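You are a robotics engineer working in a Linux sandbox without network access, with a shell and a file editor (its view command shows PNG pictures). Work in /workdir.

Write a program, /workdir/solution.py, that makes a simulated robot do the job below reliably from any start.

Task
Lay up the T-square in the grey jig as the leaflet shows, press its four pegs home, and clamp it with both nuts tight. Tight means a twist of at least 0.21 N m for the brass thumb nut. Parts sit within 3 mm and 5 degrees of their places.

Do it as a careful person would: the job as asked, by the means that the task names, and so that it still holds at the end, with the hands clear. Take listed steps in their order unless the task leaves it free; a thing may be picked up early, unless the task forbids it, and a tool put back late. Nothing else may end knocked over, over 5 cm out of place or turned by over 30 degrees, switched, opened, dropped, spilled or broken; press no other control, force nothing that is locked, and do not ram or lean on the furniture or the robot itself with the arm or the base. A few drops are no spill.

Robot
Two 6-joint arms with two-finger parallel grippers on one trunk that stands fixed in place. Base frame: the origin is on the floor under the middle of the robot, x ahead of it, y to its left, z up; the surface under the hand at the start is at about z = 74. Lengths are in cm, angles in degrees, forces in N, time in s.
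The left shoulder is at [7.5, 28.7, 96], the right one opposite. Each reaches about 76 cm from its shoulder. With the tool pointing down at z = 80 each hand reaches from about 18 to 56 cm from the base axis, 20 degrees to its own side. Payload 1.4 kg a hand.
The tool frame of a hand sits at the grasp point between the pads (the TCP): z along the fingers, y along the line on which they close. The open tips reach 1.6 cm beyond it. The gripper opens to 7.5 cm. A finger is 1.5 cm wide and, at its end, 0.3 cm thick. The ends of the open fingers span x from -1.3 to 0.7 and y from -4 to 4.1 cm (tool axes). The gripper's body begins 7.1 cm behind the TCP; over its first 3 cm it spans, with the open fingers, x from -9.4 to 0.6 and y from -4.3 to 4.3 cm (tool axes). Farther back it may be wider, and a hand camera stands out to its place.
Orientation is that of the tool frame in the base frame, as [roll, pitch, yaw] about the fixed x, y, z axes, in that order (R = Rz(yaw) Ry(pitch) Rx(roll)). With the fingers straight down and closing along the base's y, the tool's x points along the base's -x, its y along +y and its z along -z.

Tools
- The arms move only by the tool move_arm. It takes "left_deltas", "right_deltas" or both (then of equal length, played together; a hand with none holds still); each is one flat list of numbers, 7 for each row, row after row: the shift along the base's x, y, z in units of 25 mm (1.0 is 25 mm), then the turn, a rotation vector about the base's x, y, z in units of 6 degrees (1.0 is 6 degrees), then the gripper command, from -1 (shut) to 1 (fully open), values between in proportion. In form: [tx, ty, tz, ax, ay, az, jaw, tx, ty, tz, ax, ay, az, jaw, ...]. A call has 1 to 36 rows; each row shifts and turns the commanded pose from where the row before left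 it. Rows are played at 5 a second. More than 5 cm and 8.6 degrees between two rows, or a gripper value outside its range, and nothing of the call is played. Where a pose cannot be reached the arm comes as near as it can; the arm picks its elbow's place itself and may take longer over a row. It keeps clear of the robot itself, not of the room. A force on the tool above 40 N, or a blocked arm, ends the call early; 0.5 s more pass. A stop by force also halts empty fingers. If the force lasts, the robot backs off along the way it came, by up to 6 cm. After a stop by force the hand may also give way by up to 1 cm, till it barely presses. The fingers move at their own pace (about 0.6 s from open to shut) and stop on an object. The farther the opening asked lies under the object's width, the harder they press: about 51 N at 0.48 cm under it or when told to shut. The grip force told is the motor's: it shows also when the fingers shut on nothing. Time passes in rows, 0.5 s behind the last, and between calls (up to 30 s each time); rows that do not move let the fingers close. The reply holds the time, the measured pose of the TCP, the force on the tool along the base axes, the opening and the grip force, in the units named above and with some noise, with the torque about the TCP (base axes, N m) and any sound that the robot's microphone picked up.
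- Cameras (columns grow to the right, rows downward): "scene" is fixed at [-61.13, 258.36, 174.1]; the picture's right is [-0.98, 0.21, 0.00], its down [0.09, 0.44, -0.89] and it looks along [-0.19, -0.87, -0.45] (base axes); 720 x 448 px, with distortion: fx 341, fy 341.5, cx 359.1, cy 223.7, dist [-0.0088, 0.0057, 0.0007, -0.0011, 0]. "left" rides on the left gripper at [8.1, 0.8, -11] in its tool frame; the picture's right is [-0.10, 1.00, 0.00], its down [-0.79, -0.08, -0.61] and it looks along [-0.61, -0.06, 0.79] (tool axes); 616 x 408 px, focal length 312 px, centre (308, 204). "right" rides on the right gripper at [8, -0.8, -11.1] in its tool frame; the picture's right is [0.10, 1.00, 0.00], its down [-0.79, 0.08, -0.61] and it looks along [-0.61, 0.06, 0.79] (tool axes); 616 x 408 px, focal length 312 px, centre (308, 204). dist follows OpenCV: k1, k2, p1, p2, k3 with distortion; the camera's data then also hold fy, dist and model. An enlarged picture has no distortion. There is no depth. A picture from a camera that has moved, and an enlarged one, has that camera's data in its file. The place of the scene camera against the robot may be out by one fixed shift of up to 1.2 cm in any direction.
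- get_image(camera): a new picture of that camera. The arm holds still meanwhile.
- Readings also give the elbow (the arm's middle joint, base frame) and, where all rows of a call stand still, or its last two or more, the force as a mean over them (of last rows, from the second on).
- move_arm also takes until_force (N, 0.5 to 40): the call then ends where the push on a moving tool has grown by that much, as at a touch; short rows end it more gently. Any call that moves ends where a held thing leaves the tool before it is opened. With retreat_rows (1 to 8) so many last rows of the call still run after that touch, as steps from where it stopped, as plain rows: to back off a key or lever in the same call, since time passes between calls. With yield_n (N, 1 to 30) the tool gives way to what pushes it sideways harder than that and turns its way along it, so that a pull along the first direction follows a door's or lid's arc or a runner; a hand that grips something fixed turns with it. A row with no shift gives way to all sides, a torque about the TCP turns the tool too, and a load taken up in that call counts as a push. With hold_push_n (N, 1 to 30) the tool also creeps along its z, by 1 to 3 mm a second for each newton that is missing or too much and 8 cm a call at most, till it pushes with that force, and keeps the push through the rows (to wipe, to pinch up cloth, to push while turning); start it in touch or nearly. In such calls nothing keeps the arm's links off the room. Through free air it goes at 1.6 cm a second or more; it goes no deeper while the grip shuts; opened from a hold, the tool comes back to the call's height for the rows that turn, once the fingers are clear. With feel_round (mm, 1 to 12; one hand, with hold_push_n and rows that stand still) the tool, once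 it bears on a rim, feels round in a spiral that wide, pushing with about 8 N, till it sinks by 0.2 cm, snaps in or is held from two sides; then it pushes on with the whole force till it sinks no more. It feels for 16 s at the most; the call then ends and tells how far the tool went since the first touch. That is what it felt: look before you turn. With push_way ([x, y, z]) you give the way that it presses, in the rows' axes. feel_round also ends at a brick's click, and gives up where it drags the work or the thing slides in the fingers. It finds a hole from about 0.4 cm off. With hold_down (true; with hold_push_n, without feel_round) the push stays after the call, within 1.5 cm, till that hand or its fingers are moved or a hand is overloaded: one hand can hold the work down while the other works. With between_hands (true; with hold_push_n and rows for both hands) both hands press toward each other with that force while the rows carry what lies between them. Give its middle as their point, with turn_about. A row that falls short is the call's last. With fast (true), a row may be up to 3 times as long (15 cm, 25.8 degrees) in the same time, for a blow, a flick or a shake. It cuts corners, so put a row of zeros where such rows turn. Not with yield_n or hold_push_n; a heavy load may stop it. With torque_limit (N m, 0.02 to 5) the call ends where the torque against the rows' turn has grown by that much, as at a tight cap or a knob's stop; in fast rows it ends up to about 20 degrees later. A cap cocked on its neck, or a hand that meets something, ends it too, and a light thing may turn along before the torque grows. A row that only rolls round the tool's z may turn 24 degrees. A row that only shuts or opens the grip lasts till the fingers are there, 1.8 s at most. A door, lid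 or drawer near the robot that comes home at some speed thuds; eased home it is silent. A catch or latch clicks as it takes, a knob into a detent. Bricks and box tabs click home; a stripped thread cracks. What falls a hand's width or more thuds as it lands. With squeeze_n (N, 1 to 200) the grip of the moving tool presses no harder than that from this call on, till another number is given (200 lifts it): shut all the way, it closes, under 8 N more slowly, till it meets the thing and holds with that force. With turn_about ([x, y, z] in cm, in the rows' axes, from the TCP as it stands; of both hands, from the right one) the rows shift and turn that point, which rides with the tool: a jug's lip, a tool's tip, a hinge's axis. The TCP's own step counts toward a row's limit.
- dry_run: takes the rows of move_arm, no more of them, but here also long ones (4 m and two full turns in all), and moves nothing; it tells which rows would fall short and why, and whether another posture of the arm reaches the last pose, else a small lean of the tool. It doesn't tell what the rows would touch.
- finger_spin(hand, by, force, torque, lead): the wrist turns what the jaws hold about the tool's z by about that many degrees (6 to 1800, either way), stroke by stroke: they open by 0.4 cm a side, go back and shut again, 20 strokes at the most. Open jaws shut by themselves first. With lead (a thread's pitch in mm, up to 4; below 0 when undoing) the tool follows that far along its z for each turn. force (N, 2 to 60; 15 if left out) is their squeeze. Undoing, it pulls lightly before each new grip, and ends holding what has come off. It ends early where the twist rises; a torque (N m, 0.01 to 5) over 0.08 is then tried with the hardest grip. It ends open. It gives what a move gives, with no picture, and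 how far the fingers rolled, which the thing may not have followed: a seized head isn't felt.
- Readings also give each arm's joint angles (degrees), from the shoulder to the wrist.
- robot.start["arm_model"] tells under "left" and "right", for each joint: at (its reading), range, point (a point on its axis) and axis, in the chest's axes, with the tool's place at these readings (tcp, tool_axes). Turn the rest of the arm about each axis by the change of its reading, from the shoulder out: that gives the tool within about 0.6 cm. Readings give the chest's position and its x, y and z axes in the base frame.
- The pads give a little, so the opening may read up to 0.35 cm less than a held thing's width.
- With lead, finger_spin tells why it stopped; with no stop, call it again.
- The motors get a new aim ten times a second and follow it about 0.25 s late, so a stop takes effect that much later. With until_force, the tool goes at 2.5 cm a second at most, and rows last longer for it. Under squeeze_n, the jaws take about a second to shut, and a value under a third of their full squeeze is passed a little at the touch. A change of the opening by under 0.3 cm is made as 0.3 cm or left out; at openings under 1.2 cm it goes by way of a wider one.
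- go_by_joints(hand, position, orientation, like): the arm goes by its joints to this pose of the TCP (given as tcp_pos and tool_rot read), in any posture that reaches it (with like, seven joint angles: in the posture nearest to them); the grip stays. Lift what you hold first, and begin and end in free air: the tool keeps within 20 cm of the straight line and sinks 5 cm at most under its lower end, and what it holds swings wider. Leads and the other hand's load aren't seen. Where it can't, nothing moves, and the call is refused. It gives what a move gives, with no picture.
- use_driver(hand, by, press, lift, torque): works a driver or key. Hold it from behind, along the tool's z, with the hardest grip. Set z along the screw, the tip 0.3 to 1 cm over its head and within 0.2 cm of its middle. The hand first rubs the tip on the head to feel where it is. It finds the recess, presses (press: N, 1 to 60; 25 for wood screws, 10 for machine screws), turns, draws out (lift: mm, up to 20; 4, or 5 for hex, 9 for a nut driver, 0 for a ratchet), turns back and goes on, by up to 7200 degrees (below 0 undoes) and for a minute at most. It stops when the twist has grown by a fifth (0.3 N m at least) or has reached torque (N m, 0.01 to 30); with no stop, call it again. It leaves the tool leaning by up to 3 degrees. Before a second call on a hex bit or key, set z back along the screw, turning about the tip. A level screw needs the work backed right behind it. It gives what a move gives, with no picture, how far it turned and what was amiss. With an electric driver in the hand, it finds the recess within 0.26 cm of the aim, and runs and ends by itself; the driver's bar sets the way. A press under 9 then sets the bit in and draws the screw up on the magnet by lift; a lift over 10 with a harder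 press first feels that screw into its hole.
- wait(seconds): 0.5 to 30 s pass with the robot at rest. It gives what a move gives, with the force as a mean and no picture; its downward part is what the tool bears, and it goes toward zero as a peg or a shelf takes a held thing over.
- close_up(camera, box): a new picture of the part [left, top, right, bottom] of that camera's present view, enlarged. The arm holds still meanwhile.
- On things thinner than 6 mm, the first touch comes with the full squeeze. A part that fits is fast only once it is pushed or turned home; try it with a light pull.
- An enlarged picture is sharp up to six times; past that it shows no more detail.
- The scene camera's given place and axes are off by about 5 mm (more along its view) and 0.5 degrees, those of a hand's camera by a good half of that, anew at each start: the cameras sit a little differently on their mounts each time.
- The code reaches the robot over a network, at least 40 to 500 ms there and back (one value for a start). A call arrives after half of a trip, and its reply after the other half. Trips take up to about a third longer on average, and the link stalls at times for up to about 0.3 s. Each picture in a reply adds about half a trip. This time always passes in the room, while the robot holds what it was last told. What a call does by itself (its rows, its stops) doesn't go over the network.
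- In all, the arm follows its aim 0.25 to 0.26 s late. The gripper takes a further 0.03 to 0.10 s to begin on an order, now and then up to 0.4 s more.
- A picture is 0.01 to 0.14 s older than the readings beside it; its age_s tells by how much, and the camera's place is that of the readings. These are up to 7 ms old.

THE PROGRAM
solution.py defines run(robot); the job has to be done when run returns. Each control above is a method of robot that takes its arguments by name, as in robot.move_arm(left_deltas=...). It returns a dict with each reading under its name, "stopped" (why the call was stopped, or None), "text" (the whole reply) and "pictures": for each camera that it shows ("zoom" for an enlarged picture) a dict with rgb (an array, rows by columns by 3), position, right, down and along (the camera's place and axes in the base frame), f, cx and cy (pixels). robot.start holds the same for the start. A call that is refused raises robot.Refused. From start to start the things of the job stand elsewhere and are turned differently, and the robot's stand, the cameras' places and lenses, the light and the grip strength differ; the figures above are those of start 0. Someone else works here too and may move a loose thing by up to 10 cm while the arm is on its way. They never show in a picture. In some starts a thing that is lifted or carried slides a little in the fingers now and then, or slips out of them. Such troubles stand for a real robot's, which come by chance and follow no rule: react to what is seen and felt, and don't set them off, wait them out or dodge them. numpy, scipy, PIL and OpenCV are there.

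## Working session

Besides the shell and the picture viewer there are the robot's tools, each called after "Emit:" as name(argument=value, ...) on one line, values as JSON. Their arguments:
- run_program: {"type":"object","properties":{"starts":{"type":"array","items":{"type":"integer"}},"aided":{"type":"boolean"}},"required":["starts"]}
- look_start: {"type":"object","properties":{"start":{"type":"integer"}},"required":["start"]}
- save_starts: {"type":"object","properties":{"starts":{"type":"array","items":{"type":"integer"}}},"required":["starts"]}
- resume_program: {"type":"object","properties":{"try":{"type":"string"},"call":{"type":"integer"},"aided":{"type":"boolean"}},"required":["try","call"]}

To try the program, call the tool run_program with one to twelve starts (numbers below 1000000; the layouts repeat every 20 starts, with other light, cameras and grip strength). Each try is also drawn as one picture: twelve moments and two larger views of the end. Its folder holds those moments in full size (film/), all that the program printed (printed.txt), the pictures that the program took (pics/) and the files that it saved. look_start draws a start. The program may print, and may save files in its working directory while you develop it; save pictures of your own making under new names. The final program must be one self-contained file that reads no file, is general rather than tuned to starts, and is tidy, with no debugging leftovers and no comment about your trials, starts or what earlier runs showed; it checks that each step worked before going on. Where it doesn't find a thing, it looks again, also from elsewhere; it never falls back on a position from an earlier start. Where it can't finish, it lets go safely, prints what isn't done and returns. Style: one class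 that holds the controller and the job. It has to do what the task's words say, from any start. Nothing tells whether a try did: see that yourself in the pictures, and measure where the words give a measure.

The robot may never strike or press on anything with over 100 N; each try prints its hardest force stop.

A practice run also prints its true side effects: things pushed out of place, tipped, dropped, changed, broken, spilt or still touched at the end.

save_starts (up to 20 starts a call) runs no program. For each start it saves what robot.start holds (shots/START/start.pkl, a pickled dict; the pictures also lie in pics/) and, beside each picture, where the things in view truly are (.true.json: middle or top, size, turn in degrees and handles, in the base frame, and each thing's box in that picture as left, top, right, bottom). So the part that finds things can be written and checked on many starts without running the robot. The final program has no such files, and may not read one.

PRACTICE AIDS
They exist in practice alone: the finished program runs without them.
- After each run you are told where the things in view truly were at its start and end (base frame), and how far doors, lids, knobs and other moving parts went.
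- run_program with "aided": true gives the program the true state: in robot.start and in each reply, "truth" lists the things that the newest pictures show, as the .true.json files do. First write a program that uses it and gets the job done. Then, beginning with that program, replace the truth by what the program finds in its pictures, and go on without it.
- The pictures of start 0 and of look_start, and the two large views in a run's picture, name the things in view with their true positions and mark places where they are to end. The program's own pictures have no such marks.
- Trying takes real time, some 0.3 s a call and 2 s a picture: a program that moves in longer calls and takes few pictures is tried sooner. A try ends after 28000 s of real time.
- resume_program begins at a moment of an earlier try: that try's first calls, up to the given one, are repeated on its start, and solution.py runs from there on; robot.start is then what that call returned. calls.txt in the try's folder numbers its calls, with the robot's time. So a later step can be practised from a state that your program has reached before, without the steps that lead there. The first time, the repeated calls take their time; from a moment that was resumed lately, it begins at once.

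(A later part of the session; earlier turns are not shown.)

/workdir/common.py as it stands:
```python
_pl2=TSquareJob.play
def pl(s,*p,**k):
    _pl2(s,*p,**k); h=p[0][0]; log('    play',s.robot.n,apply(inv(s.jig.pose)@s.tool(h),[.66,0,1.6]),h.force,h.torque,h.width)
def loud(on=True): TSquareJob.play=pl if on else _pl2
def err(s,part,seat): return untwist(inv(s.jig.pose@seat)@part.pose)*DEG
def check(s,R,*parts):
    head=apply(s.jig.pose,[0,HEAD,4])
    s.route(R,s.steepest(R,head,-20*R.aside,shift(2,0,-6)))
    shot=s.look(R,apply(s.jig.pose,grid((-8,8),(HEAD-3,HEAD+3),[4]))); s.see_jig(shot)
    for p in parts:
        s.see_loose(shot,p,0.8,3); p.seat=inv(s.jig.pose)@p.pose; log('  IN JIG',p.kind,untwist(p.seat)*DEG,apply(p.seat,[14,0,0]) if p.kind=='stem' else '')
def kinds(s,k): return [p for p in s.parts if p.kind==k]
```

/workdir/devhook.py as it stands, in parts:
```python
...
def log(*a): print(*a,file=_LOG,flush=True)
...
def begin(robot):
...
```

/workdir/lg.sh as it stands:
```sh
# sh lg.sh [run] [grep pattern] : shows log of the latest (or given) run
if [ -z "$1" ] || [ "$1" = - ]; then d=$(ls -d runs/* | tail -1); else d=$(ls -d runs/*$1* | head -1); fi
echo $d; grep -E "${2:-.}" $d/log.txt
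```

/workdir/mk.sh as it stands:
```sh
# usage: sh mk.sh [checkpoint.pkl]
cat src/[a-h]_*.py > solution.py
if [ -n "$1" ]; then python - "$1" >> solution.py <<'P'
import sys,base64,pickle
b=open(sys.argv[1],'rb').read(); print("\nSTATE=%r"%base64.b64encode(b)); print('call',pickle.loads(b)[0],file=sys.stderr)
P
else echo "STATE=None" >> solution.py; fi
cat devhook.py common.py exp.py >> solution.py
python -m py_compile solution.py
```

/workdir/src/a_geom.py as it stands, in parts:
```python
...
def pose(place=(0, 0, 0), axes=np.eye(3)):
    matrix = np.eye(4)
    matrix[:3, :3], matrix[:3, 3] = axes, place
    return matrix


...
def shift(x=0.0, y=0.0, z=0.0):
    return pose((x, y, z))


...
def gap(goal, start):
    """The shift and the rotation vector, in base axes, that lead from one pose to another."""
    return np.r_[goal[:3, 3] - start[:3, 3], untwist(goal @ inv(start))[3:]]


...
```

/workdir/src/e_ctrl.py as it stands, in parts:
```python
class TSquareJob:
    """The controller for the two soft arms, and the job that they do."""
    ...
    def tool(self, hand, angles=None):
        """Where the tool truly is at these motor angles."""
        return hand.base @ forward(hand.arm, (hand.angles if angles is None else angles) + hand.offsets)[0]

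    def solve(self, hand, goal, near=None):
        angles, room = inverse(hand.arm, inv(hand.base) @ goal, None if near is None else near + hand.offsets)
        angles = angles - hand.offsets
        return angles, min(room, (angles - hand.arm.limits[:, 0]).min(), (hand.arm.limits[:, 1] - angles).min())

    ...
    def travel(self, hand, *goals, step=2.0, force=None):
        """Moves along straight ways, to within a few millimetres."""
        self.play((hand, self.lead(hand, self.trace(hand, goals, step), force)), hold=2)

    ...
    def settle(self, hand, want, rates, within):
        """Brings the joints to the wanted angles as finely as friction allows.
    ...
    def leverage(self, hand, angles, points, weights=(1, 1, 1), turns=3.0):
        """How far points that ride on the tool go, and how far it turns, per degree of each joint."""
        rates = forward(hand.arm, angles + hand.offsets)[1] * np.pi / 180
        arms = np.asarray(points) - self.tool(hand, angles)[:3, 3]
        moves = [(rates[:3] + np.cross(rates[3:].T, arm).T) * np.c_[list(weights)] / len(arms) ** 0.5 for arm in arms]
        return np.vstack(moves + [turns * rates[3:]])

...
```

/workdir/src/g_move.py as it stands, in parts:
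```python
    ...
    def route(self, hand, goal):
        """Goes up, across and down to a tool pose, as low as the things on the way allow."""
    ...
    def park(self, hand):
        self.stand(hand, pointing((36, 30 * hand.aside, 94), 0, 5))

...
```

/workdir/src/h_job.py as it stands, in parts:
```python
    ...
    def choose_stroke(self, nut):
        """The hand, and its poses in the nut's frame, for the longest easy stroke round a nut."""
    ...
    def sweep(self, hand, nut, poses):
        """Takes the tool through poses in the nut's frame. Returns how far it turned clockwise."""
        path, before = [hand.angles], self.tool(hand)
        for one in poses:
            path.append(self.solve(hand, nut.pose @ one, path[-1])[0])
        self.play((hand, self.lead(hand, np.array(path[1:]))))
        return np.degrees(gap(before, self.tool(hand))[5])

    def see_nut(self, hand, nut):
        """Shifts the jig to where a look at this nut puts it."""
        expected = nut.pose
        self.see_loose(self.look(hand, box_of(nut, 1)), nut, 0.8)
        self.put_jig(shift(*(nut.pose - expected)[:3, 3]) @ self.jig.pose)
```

```bash
cd /workdir; sh lg.sh | cut -c1-190
```

```text
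runs/040_start7
left 13 42.0 16.88346555031081
   see [762] l nut 0.85/2 [ 0.28  0.34 -0.35 -0.37  0.26 -6.33]
0 774 t 1248.0 w 2.73 2.75 89.6 [ 0.23 -0.14 -0.4 ] [-3.2 -0.1 -0.1] [0.08]
1 783 t 1268.7 w 2.73 2.75 89.7 [ 0.22 -0.12 -0.29] [-1.8  0.3  0.1] [0.07]
2 790 t 1284.6 w 2.73 2.75 89.1 [ 0.25 -0.13 -0.15] [-3.5  0.3 -0.5] [0.07]
3 798 t 1302.4 w 2.73 2.73 88.6 [ 0.22 -0.12 -0.23] [-3.6  1.1 -0.6] [0.05]
   see [803] l nut 0.83/2 [-0.18 -0.38  0.   -0.45  0.06 -8.46]
4 808 t 1321.2 w 2.75 2.75 88.2 [ 0.29  0.35 -0.23] [-3.8  1.9  2. ] [0.06]
5 817 t 1341.0 w 2.75 2.75 88.7 [ 0.32  0.23 -0.26] [-4.   2.   0.2] [0.06]
6 825 t 1358.9 w 2.75 2.75 87.9 [ 0.3   0.3  -0.31] [-3.   2.1  1. ] [0.1]
7 834 t 1379.0 w 2.73 2.75 88.6 [ 0.27  0.46 -0.19] [-2.9  2.   0.2] [0.08]
8 842 t 1396.9 w 2.75 2.75 88.4 [ 0.35  0.37 -0.45] [-3.   1.4  0.9] [0.05]
   see [847] l nut 0.83/2 [-0.03 -0.1   0.05 -0.5   0.05 -7.08]
9 853 t 1417.5 w 2.73 2.73 87.7 [ 0.29  0.59 -0.34] [-4.3  1.6  1. ] [0.07]
10 866 t 1445.2 w 2.75 2.73 87.7 [ 0.32  0.51 -0.36] [-3.6  1.8  0.9] [0.1]
11 879 t 1473.0 w 2.75 2.75 88.2 [ 0.39  0.32 -0.17] [-3.3  1.8 -0.3] [0.05]
12 894 t 1504.4 w 2.75 2.73 88.0 [ 0.36  0.44 -0.41] [-3.   2.1  0.7] [0.08]
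13 909 t 1535.8 w 2.75 2.75 87.4 [ 0.3   0.82 -0.87] [-2.6  0.8 -0.6] [0.07]
   see [914] l nut 0.83/2 [-0.01  0.04 -0.11 -0.38  0.11 -7.16]
   [stop] 926 stopped in row 3 (left hand): the held thing left the tool; the commanded pose is now the measured one
```

```bash
cd /workdir; cp exp.py exp_nut.py; cat > exp.py <<'P'
def run(robot):
    s=begin(robot); L,R=s.hands
    near,far=sorted(kinds(s,'nut'),key=lambda p:p.seat[0,3]); p=far
    hand,poses=s.choose_stroke(p)
    s.park(R); hand.jaw=4.9/3.75-1
    s.route(hand,shift(z=2.5)@p.pose@poses[0]); s.see_nut(hand,p); s.travel(hand,p.pose@poses[0],step=.8)
    W=[None]
    def pl(s,*pp,**k):
        _pl2(s,*pp,**k); log('   ',s.robot.n,'err',hand.angles-W[0],'aim',hand.aim-W[0],gap(s.tool(hand),s.tool(hand,W[0]))[:3],hand.force)
    for i,j in ((0,12),(0,12),(0,12),(2,10),(2,10),(2,10)):
        TSquareJob.play=_pl2
        s.sweep(hand,p,poses[i:j+1]); e=s.solve(hand,p.pose@poses[j],hand.angles)[0]; log('end',e,hand.angles-e,gap(s.tool(hand),s.tool(hand,e))[:3])
        W[0]=want=s.solve(hand,p.pose@poses[i],hand.angles)[0]; log('want',want)
        TSquareJob.play=pl
        s.sweep(hand,p,poses[i:j][::-1])
        s.settle(hand,want,s.leverage(hand,want,[p.pose[:3,3]],(.6,.6,1),2),0.2)
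P
sh mk.sh runs/039_start7/ck_nut_near.pkl
```

```text
call 758
```

Emit:
resume_program(try="039_start7", call=758)

```text
start 7: the program ran to its end; ended at 1304 s after 38 calls; force stops 0; side effects: ts jig was pushed out of place; picture: runs/041_start7/film.png
truly, at the start (base frame, cm): dark head cheek middle [54.5, 24.0, 76.3], turned -90.0 degrees; long stem middle [70.9, -6.5, 76.0], turned -90.0 degrees; red head cheek middle [54.5, 32.0, 76.1], turned -90.0 degrees; clamping bar middle [57.5, 16.2, 76.4], turned -90.0 degrees; filler block middle [67.5, -29.0, 76.0], turned -90.0 degrees; filler block middle [67.5, -37.0, 76.0], turned -90.0 degrees; brass thumb nut middle [49.5, -29.0, 75.6], turned -90.0 degrees; brass thumb nut middle [49.5, -37.0, 75.6], turned -90.0 degrees; birch peg middle [58.0, -27.5, 76.3], turned -90.0 degrees; birch peg middle [58.0, -32.0, 76.3], turned -90.0 degrees; birch peg middle [58.0, -36.5, 76.3], turned -90.0 degrees; birch peg middle [58.0, -41.0, 76.3], turned -90.0 degrees; squaring jig middle [54.3, -6.5, 78.4], turned -90.0 degrees; square board middle [58.5, -5.0, 74.9], turned -90.0 degrees
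truly, at the end (base frame, cm): dark head cheek middle [48.1, 4.9, 78.0], turned -94.0 degrees; long stem middle [47.2, -7.2, 78.7], turned -94.0 degrees; red head cheek middle [48.1, 4.9, 79.2], turned -94.0 degrees; clamping bar middle [48.0, 5.0, 80.2], turned -94.0 degrees; filler block middle [52.8, 4.5, 78.7], turned -94.0 degrees; filler block middle [43.3, 5.3, 78.7], turned -94.0 degrees; brass thumb nut middle [57.8, 4.2, 82.2], turned -88.0 degrees; brass thumb nut middle [38.3, 5.7, 82.2], turned 34.0 degrees; birch peg middle [52.8, 4.5, 79.2], turned -60.0 degrees; square board middle [58.5, -5.0, 74.9], turned -90.0 degrees; squaring jig middle [47.2, -6.5, 78.4], turned -94.0 degrees; square leaflet middle [85.9, -0.2, 87.3], turned -90.0 degrees
```

```bash
cd /workdir; sh lg.sh | cut -c1-190
```

```text
runs/041_start7
   see [762] l nut 0.86/2 [ 0.29  0.31 -0.36 -0.35  0.21 -6.45]
end [ 18.73  62.49  47.7   45.77  55.63 -48.94] [ 0.14 -0.18  0.82 -1.67  0.56  1.04] [ 0.24 -0.13 -0.11]
want [ 31.54  61.99  49.14  44.17 118.65  36.99]
    765 err [ 0.11  0.07  1.01 -1.34 -0.23 -0.81] aim [ 0.34  1.6  -0.93  0.87  0.72  0.58] [-0.05 -0.13 -0.48] [-4.5  2.1 -0.2]
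    766 err [ 0.08  0.02  0.97 -1.08  0.14 -0.28] aim [ 0.11 -0.42  1.01 -0.91  0.31 -0.17] [-0.05 -0.01 -0.41] [-1.1  0.4  0.4]
    767 err [ 0.1   0.18  0.56 -0.75  0.15 -0.51] aim [ 0.11 -0.48  1.01 -0.91  0.31 -0.81] [-0.04 -0.02 -0.38] [-2.2  1.6  0. ]
    768 err [ 0.07  0.13  0.57 -0.28  0.27 -0.29] aim [ 0.11 -0.42  0.56 -0.49  0.35 -0.13] [-0.15  0.12 -0.4 ] [ 0.5  0.  -0.7]
    769 err [ 0.08  0.14  0.51 -0.43  0.27  0.2 ] aim [ 0.11 -0.51  0.56 -0.51  0.35  0.09] [-0.08  0.03 -0.34] [-0.1  0.   0.6]
    770 err [ 0.13  0.3   0.2  -0.33  0.33 -0.07] aim [ 0.11 -0.55  0.56 -0.51  0.35  0.06] [-0.05 -0.01 -0.33] [-1.9  1.7 -1.4]
    771 err [ 0.1   0.13 -0.14 -0.28  0.28 -0.4 ] aim [ 0.11 -0.48  0.2  -0.51  0.35 -0.4 ] [ 0.09 -0.07  0.02] [ 2.4 -1.  -0.3]
end [ 18.73  62.49  47.7   45.77  55.63 -48.94] [ 0.11 -0.05  0.94 -1.65  0.3   0.73] [ 0.16 -0.13 -0.29]
want [ 31.54  61.99  49.14  44.17 118.65  36.99]
    773 err [ 0.13  0.13  0.79 -0.96 -0.32 -0.58] aim [ 0.34  1.6  -0.93  0.87  0.72  0.58] [-0.12 -0.16 -0.48] [-5.5  3.2 -0.6]
    774 err [ 0.12  0.04  0.69 -0.87  0.37 -0.18] aim [ 0.13 -0.31  0.79 -0.73  0.41 -0.12] [-0.   -0.02 -0.28] [-1.7  2.1  0. ]
    775 err [ 0.15 -0.02  0.8  -0.43  0.37  0.08] aim [ 0.13 -0.34  0.79 -0.61  0.41 -0.09] [-0.17  0.05 -0.34] [-0.1  0.   0.4]
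    776 err [ 0.14  0.01  0.71 -0.41  0.37 -0.29] aim [ 0.13 -0.43  0.79 -0.77  0.41 -0.32] [-0.16  0.08 -0.34] [-0.9  0.9  0.8]
    777 err [ 0.1   0.01  0.68 -0.36  0.34 -0.39] aim [ 0.13 -0.46  0.79 -0.76  0.41 -0.24] [-0.15  0.12 -0.32] [-1.   0.3  0.4]
    778 err [ 0.16  0.01  0.65 -0.59  0.37  0.21] aim [ 0.13 -0.52  0.79 -0.75  0.41  0.04] [-0.08 -0.03 -0.27] [-1.   1.1 -0.6]
end [ 18.73  62.49  47.71  45.77  55.63 -48.94] [ 0.18 -0.33  1.72 -1.83  0.47  0.84] [-0.05 -0.09 -0.45]
want [ 31.54  61.99  49.14  44.17 118.65  36.99]
    780 err [ 0.14 -0.02  1.32 -1.55 -0.21 -0.79] aim [ 0.34  1.6  -0.93  0.87  0.72  0.58] [-0.09 -0.13 -0.54] [-3.5  3.6 -0.6]
    781 err [ 0.15 -0.25  1.59 -1.29  0.36 -0.17] aim [ 0.14 -0.56  1.32 -1.19  0.39 -0.2 ] [-0.16  0.04 -0.45] [ 1.2 -0.3  0.2]
    782 err [ 0.14 -0.07  1.36 -1.19  0.47  0.12] aim [ 0.14 -0.75  1.32 -1.19  0.52  0.2 ] [-0.12  0.05 -0.51] [-0.3  0.2 -0.4]
    783 err [ 0.16 -0.32  1.54 -1.27  0.48  0.01] aim [ 0.14 -0.75  1.32 -1.19  0.52  0.01] [-0.12  0.04 -0.35] [ 0.3 -0.2  0. ]
    784 err [ 0.17 -0.65  1.6  -1.26  0.44  0.09] aim [ 0.14 -0.9   1.32 -1.19  0.52  0.08] [-0.1  -0.01 -0.07] [-1.   0.2  0. ]
end [ 20.47  55.1   63.05  30.53  64.69 -33.18] [ 0.16  0.14  1.1  -1.31  0.7   0.87] [-0.09  0.01 -0.61]
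want [ 29.78  54.9   63.76  29.52 109.39  21.22]
    786 err [ 0.21  0.3   0.62 -0.74 -0.22 -0.72] aim [ 0.34  1.6  -0.93  0.94  0.68  0.58] [-0.2  -0.15 -0.56] [-3.   3.1  0.6]
    787 err [ 0.19  0.02  0.9  -0.67  0.69 -0.31] aim [ 0.21 -0.19  0.62 -0.74  0.61 -0.24] [-0.17  0.14 -0.4 ] [ 0.7 -0.1  0.8]
    788 err [ 0.18 -0.09  0.99 -1.49  0.63 -0.11] aim [ 0.21 -0.37  0.9  -0.96  0.54 -0.09] [ 0.06 -0.04 -0.2 ] [ 0.6 -0.2 -0.2]
end [ 20.47  55.1   63.05  30.53  64.69 -33.18] [ 0.12  0.14  1.08 -1.32  0.58  0.58] [-0.06  0.03 -0.58]
want [ 29.78  54.9   63.76  29.52 109.39  21.22]
    790 err [ 0.16  0.44  0.37 -0.63 -0.39 -0.7 ] aim [ 0.34  1.6  -0.93  0.94  0.68  0.58] [-0.16 -0.18 -0.57] [-3.1  2.2  0.7]
    791 err [ 0.13  0.14  0.63 -0.76  0.5  -0.13] aim [ 0.16 -0.11  0.37 -0.44  0.49 -0.1 ] [-0.06  0.05 -0.36] [0.  1.  0.5]
    792 err [ 0.12 -0.07  0.56 -0.7   0.41 -0.22] aim [ 0.16 -0.27  0.37 -0.69  0.37 -0.27] [-0.01  0.01 -0.12] [-0.5  0.9  0.2]
end [ 20.47  55.1   63.05  30.53  64.69 -33.18] [-0.02 -0.18  1.57 -1.53  0.29  0.45] [-0.11  0.12 -0.52]
want [ 29.78  54.9   63.76  29.52 109.39  21.22]
    794 err [ 0.24  0.06  1.13 -1.11 -0.21 -0.62] aim [ 0.34  1.6  -0.93  0.94  0.68  0.58] [-0.26 -0.15 -0.56] [-2.6  1.9  0.8]
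    795 err [-0.02 -0.32  1.37 -1.01  0.01 -0.4 ] aim [-0.05 -0.5   1.13 -1.11 -0.21 -0.18] [-0.17  0.17 -0.33] [ 1.3 -1.5 -0.3]
    796 err [ 0.   -0.37  1.28 -1.5   0.11 -0.11] aim [-0.05 -0.63  1.13 -1.36 -0.12 -0.13] [ 0.03  0.02 -0.13] [-0.2 -0.3  0.1]
```

```bash
cd /workdir && ls && wc -l src/*.py && cat mk.sh && cat src/a_geom.py src/b_shapes.py
```

```text
__pycache__
cal.pkl
common.py
dev.py
devhook.py
exp.py
exp_nut.py
fing.pkl
jigfit.pkl
kin.py
last.py
lg.sh
lib0.py
lib1.py
meas.py
meas2.py
meas3.py
mk.sh
off.py
pics
plot.py
runs
sets.pkl
shots
show.py
solution.py
src
start0
t1.py
t10.py
t11.py
t12.py
t13.py
t14.py
t15.py
t2.py
t3.py
t4.py
t5.py
t6.py
t7.py
t8.py
t9.py
v
vis.py
vs.py
   94 src/a_geom.py
  178 src/b_shapes.py
  280 src/c_vision.py
   80 src/d_arm.py
  190 src/e_ctrl.py
   69 src/f_survey.py
  287 src/g_move.py
  102 src/h_job.py
 1280 total
# usage: sh mk.sh [checkpoint.pkl]
cat src/[a-h]_*.py > solution.py
if [ -n "$1" ]; then python - "$1" >> solution.py <<'P'
import sys,base64,pickle
b=open(sys.argv[1],'rb').read(); print("\nSTATE=%r"%base64.b64encode(b)); print('call',pickle.loads(b)[0],file=sys.stderr)
P
else echo "STATE=None" >> solution.py; fi
cat devhook.py common.py exp.py >> solution.py
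python -m py_compile solution.py
"""Lays up the T-square in its jig, presses the four pegs home and clamps it with both nuts.

Lengths are in cm and angles in degrees, except inside twists (radians). A pose is a 4 x 4 matrix.
"""
import functools
from types import SimpleNamespace as Record

import cv2
import numpy as np
from numpy.linalg import inv, norm
from scipy import fft
from scipy.optimize import least_squares
from scipy.spatial import ConvexHull
from scipy.spatial.transform import Rotation

X, Y, Z = np.eye(3)


# ---------------------------------------------------------------- poses

def pose(place=(0, 0, 0), axes=np.eye(3)):
    matrix = np.eye(4)
    matrix[:3, :3], matrix[:3, 3] = axes, place
    return matrix


def twist(vector):
    """The pose made of a shift and a rotation vector."""
    return pose(vector[:3], cv2.Rodrigues(np.array(vector[3:], float))[0])


def untwist(matrix):
    return np.r_[matrix[:3, 3], Rotation.from_matrix(matrix[:3, :3]).as_rotvec()]


def shift(x=0.0, y=0.0, z=0.0):
    return pose((x, y, z))


def turn(axis, degrees):
    return twist(np.r_[0, 0, 0, axis * np.radians(degrees)])


def flat(x, y, z, yaw=0.0):
    return shift(x, y, z) @ turn(Z, yaw)


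def pointing(place, heading, tilt):
    """A tool at this place, its fingers raised from straight down by tilt toward heading."""
    return flat(*place, heading) @ turn(Y, 180 - tilt)


def tipped(place, heading, tilt):
    """As pointing, but with the lowest corner of the finger tips at this place."""
    return pointing(place, heading, tilt) @ shift(-0.66, 0, -1.6)


def levelled(matrix):
    return flat(*matrix[:3, 3], yaw_of(matrix))


def apply(matrix, points):
    return np.asarray(points, float) @ matrix[:3, :3].T + matrix[:3, 3]


def gap(goal, start):
    """The shift and the rotation vector, in base axes, that lead from one pose to another."""
    return np.r_[goal[:3, 3] - start[:3, 3], untwist(goal @ inv(start))[3:]]


def yaw_of(matrix):
    return np.degrees(np.arctan2(matrix[1, 0] - matrix[0, 1], matrix[0, 0] + matrix[1, 1]))


def lean_of(matrix):
    return np.degrees(np.arccos(np.clip(matrix[2, 2], -1, 1)))


def wrap(degrees, period=360):
    return (degrees + period / 2) % period - period / 2


def unit(vectors):
    return vectors / (norm(vectors, axis=-1, keepdims=True) + 1e-12)


def grid(*axes):
    return np.stack(np.meshgrid(*axes, indexing="ij"), -1).reshape(-1, len(axes))


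def span(reach, step):
    count = int(round(reach / step))
    return np.arange(-count, count + 1) * step


# ---------------------------------------------------------------- shapes
# A shape is a set of convex solids, which hide what lies behind them, and of edge points. An edge
# point is a row: place, direction, the normals of its two faces, and a radius. A radius above
# zero marks the outline of a round rod, which depends on where it is seen from.

def solid(corners):
    corners = np.array(corners, float).reshape(-1, 3)
    planes = np.unique(ConvexHull(corners).equations.round(6), axis=0)
    return Record(solids=[(corners, planes)], edges=np.zeros((0, 13)))


def join(*shapes):
    return Record(solids=[one for shape in shapes for one in shape.solids],
                  edges=np.vstack([shape.edges for shape in shapes]))


def line(start, end, face_a, face_b, step):
    start, end = np.array(start, float), np.array(end, float)
    count = int(round(norm(end - start) / step))
    rows = [np.r_[start + (end - start) * (i + 0.5) / count, unit(end - start), face_a, face_b, 0]
            for i in range(count)]
    return Record(solids=[], edges=np.array(rows).reshape(-1, 13))


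def prism(rings, step, uprights=True):
    """A convex solid through level rings of corners, lowest first, each counter-clockwise."""
    rings = np.array(rings, float)
    ahead = np.roll(rings, -1, 1)
    sides = unit(np.cross((ahead - rings)[:-1], np.diff(rings, axis=0)))
    faces = [[-Z] * rings.shape[1], *sides, [Z] * rings.shape[1]]
    parts = [solid(rings)]
    for k, i in np.ndindex(rings.shape[:2]):
        parts.append(line(rings[k, i], ahead[k, i], faces[k][i], faces[k + 1][i], step))
        if uprights and k < len(sides):
            parts.append(line(rings[k, i], rings[k + 1, i], sides[k, i - 1], sides[k, i], step))
    return join(*parts)


def block(xs, ys, zs, step, bevel=0.0):
    (x0, x1), (y0, y1) = sorted(xs), sorted(ys)
    levels = [(zs[0], 0), (zs[1] - 1.5 * bevel, 0)] + [(zs[1], bevel)] * (bevel > 0)
    return prism([[(x0 + b, y0 + b, z), (x1 - b, y0 + b, z), (x1 - b, y1 - b, z), (x0 + b, y1 - b, z)]
                  for z, b in levels], step)


def ring(x, y, z, radius, count):
    angles = np.arange(count) * 2 * np.pi / count
    return np.c_[x + radius * np.cos(angles), y + radius * np.sin(angles), np.full(count, z)]


def rim(x, y, z, radius, count=14, face=Z):
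    """A level circle, such as the mouth of a hole."""
    along = np.cross(Z, ring(0, 0, 0, 1, count))
    faces = np.tile(np.r_[face, face, 0], (count, 1))
    return Record(solids=[], edges=np.c_[ring(x, y, z, radius, count), along, faces])


def rod(x, y, zs, radius, step):
    """An upright round rod."""
    rows = [np.r_[x, y, z, side * Z, np.zeros(6), radius]
            for z in np.arange(zs[0] + step / 2, zs[1], step) for side in (1, -1)]
    body = solid([ring(x, y, z, 0.98 * radius, 12) for z in zs])
    return Record(solids=body.solids, edges=np.array(rows))


def cone(zs, radii):
    """A short round taper, with its two rims."""
    return prism([ring(0, 0, z, radius, 14) for z, radius in zip(zs, radii)], 0.13, uprights=False)


def strip(length, width, height, holes, radius):
    """A drilled strip of wood along x, with its origin in the middle of its underside."""
    body = block((-length / 2, length / 2), (-width / 2, width / 2), (0, height), 0.3)
    return join(body, *[rim(x, y, height, r) for (x, y), r in zip(holes, np.resize(radius, len(holes)))])


# The jig's origin is under the middle of its plate; x runs along the head, y from tail to head.
PLATE, BED, FENCE, STACK = 1.8, 2.6, 4.4, 4.65
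HEAD, TAIL, STUD, STUD_TOP = 11.5, -12.0, 9.8, 7.1
BORES = (-4.75, -1.05, 1.05, 4.75)
TABLE, BOARD, BATTEN = 74.0, 0.9, 0.9
PEG_HOME, NUT_START, NUT_HOME, PITCH = 2.85, 6.55, 5.85, 0.125


def jig_shape():
    up = (PLATE, FENCE)
    parts = [block((-11.4, 11.4), (-16, 16), (0, PLATE), 0.8),
             block((-7.64, 7.64), (HEAD - 1.5, HEAD + 1.5), (PLATE, BED), 0.5),
             block((-0.9, 0.9), (HEAD + 1.94, HEAD + 2.74), up, 0.3, 0.15),
             block((-1.9, 1.9), (TAIL - 1.5, TAIL + 1.5), (PLATE, 3.55), 0.4)]
    for a in (1, -1):
        parts += [block((a * 7.64, a * 8.44), (HEAD - 2.74, HEAD + 2.74), up, 0.3, 0.15),
                  block((a * 6.2, a * 7.64), (HEAD + 1.94, HEAD + 2.74), up, 0.3, 0.15),
                  block((a * 6.2, a * 7.64), (HEAD - 1.94, HEAD - 2.74), up, 0.3, 0.15),
                  block((a * 1.94, a * 2.74), (TAIL - 1.5, TAIL + 1.5), up, 0.3, 0.15),
                  rod(a * STUD, HEAD, (PLATE, STUD_TOP - 0.15), 0.39, 0.25),
                  rim(a * STUD, HEAD, STUD_TOP, 0.3, 10)]
    return join(*parts)


def make_part(kind):
    """A loose part: its shape, size, holes, and the turn after which it looks the same."""
    bores = [(x, 0) for x in BORES]
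    size, holes, period = {
        "dark cheek": ((15.2, 3.8, 0.95), bores, 180), "red cheek": ((15.2, 3.8, 0.6), bores, 180),
        "stem": ((28, 3.8, 0.5), [(12.1, 1.05), (12.1, -1.05)], 360), "filler": ((5.7, 3.8, 0.5), [(0, 0)], 180),
        "bar": ((22.4, 3, 1.2), bores + [(-STUD, 0), (STUD, 0)], 180),
        "peg": ((0.8, 0.8, 2.9), [], 15), "nut": ((2.9, 2.9, 1.5), [(0, 0)], 30)}[kind]
    if kind == "peg":
        shape = join(rod(0, 0, (0.25, 2.65), 0.403, 0.1), cone((0, 0.25), (0.28, 0.4)), cone((2.65, 2.9), (0.4, 0.28)))
        shape.edges = shape.edges[(shape.edges[:, 12] > 0) | (np.abs(shape.edges[:, 2] - 1.45) > 1.3)]
    elif kind == "nut":
        head = [apply(turn(Z, 15), ring(0, 0, z, 1.5, 12)) for z in (0.5, 1.5)]
        shape = join(prism(head, 0.26, uprights=False), rim(0, 0, 1.5, 0.425), rod(0, 0, (0, 0.5), 0.8, 0.17))
    else:
        shape = strip(*size, holes, [0.555] * 4 + [0.46] * 2 if kind == "bar" else 0.415)
    if kind == "stem":
        shape = join(shape, *[line((-14, y, 0.5), (14, y, 0.5), Z, Z, 0.3) for y in (-1.65, 1.65)])
    return Record(kind=kind, shape=shape, size=size, holes=holes, period=period, pose=None, seat=None)


def socket_shape():
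    """The little block that a peg stands in."""
    return join(block((-0.95, 0.95), (-0.95, 0.95), (0, 1), 0.15), rim(0, 0, 1, 0.44))


def finger_edges(width):
    """The finger edges that a hand's own camera sees, in the tool frame."""
    parts = []
    for a in (1, -1):
        y = a * width / 2
        for start, end, step in [((0.47, y, 1.6), (-0.46, y, 1.6), 0.12),
                                 ((-0.75, y, 1.4), (-3.03, y + a * 0.07, -1.4), 0.18),
                                 ((0.68, y + a * 0.337, 1.3), (0.885, y + a * 0.615, -1.09), 0.2),
                                 ((0.92, y + a * 0.696, -1.52), (1.132, y + a * 1.564, -4), 0.11),
                                 ((0.656, y + a * 0.03, 1.6), (0.656, y + a * 0.13, 1.6), 0.05)]:
            parts.append(line(start, end, X, X, step))
    return join(*parts)


@functools.lru_cache(64)
def gripper_shape(width, camera=False):
    """The fingers, the gripper's body and, if asked for, the camera, in the tool frame."""
    parts = [block((-9.4, 0.6), (-4.6, 4.6), (-12, -7.1), 3)]
    if camera:
        housing = [(-13, 0.6, 8.6), (-11.3, 0.6, 10), (-9.1, 8.2, 8.3)]
        parts.append(prism([[(back, -2.2, z), (front, -2.2, z), (front, 2.2, z), (back, 2.2, z)] for z, back, front in housing], 1))
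    cuts = [(-6, -6.9, 1.3, 2.5), (-4, -5.2, 1.15, 1.6), (-1.4, -3.05, 0.92, 0.65), (1.6, -0.6, 0.66, 0.3)]
    for a in (1, -1):
        rings = []
        for z, back, front, thick in cuts:
            low, high = sorted((a * width / 2, a * (width / 2 + thick)))
            rings.append([(back, low, z), (front, low, z), (front, high, z), (back, high, z)])
        parts += [prism(rings[:3], 1), prism(rings[2:], 0.4)]
    return join(*parts)


def apart(first, second):
    """Roughly how far two things are from touching; below zero if they overlap."""
    def reach(one, other):
        points = np.vstack([one.shape.edges[:, :3]] + [corners for corners, _ in one.shape.solids])
        points = apply(inv(other.pose) @ one.pose, points)
        return min((points @ planes[:, :3].T + planes[:, 3]).max(1).min() for _, planes in other.shape.solids)

    boxes = [apply(one.pose, np.vstack([corners for corners, _ in one.shape.solids])) for one in (first, second)]
    rough = max((boxes[0].min(0) - boxes[1].max(0)).max(), (boxes[1].min(0) - boxes[0].max(0)).max())
    return rough if rough > 2 else min(reach(first, second), reach(second, first))


def placed(thing, where):
    return Record(**{**vars(thing), "pose": where})


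def box_of(part, grow=0.0):
    """The corners of the box round a part."""
    length, width, height = part.size
    return apply(part.pose, grid((-length / 2 - grow, length / 2 + grow), (-width / 2 - grow, width / 2 + grow), (0, height)))
```

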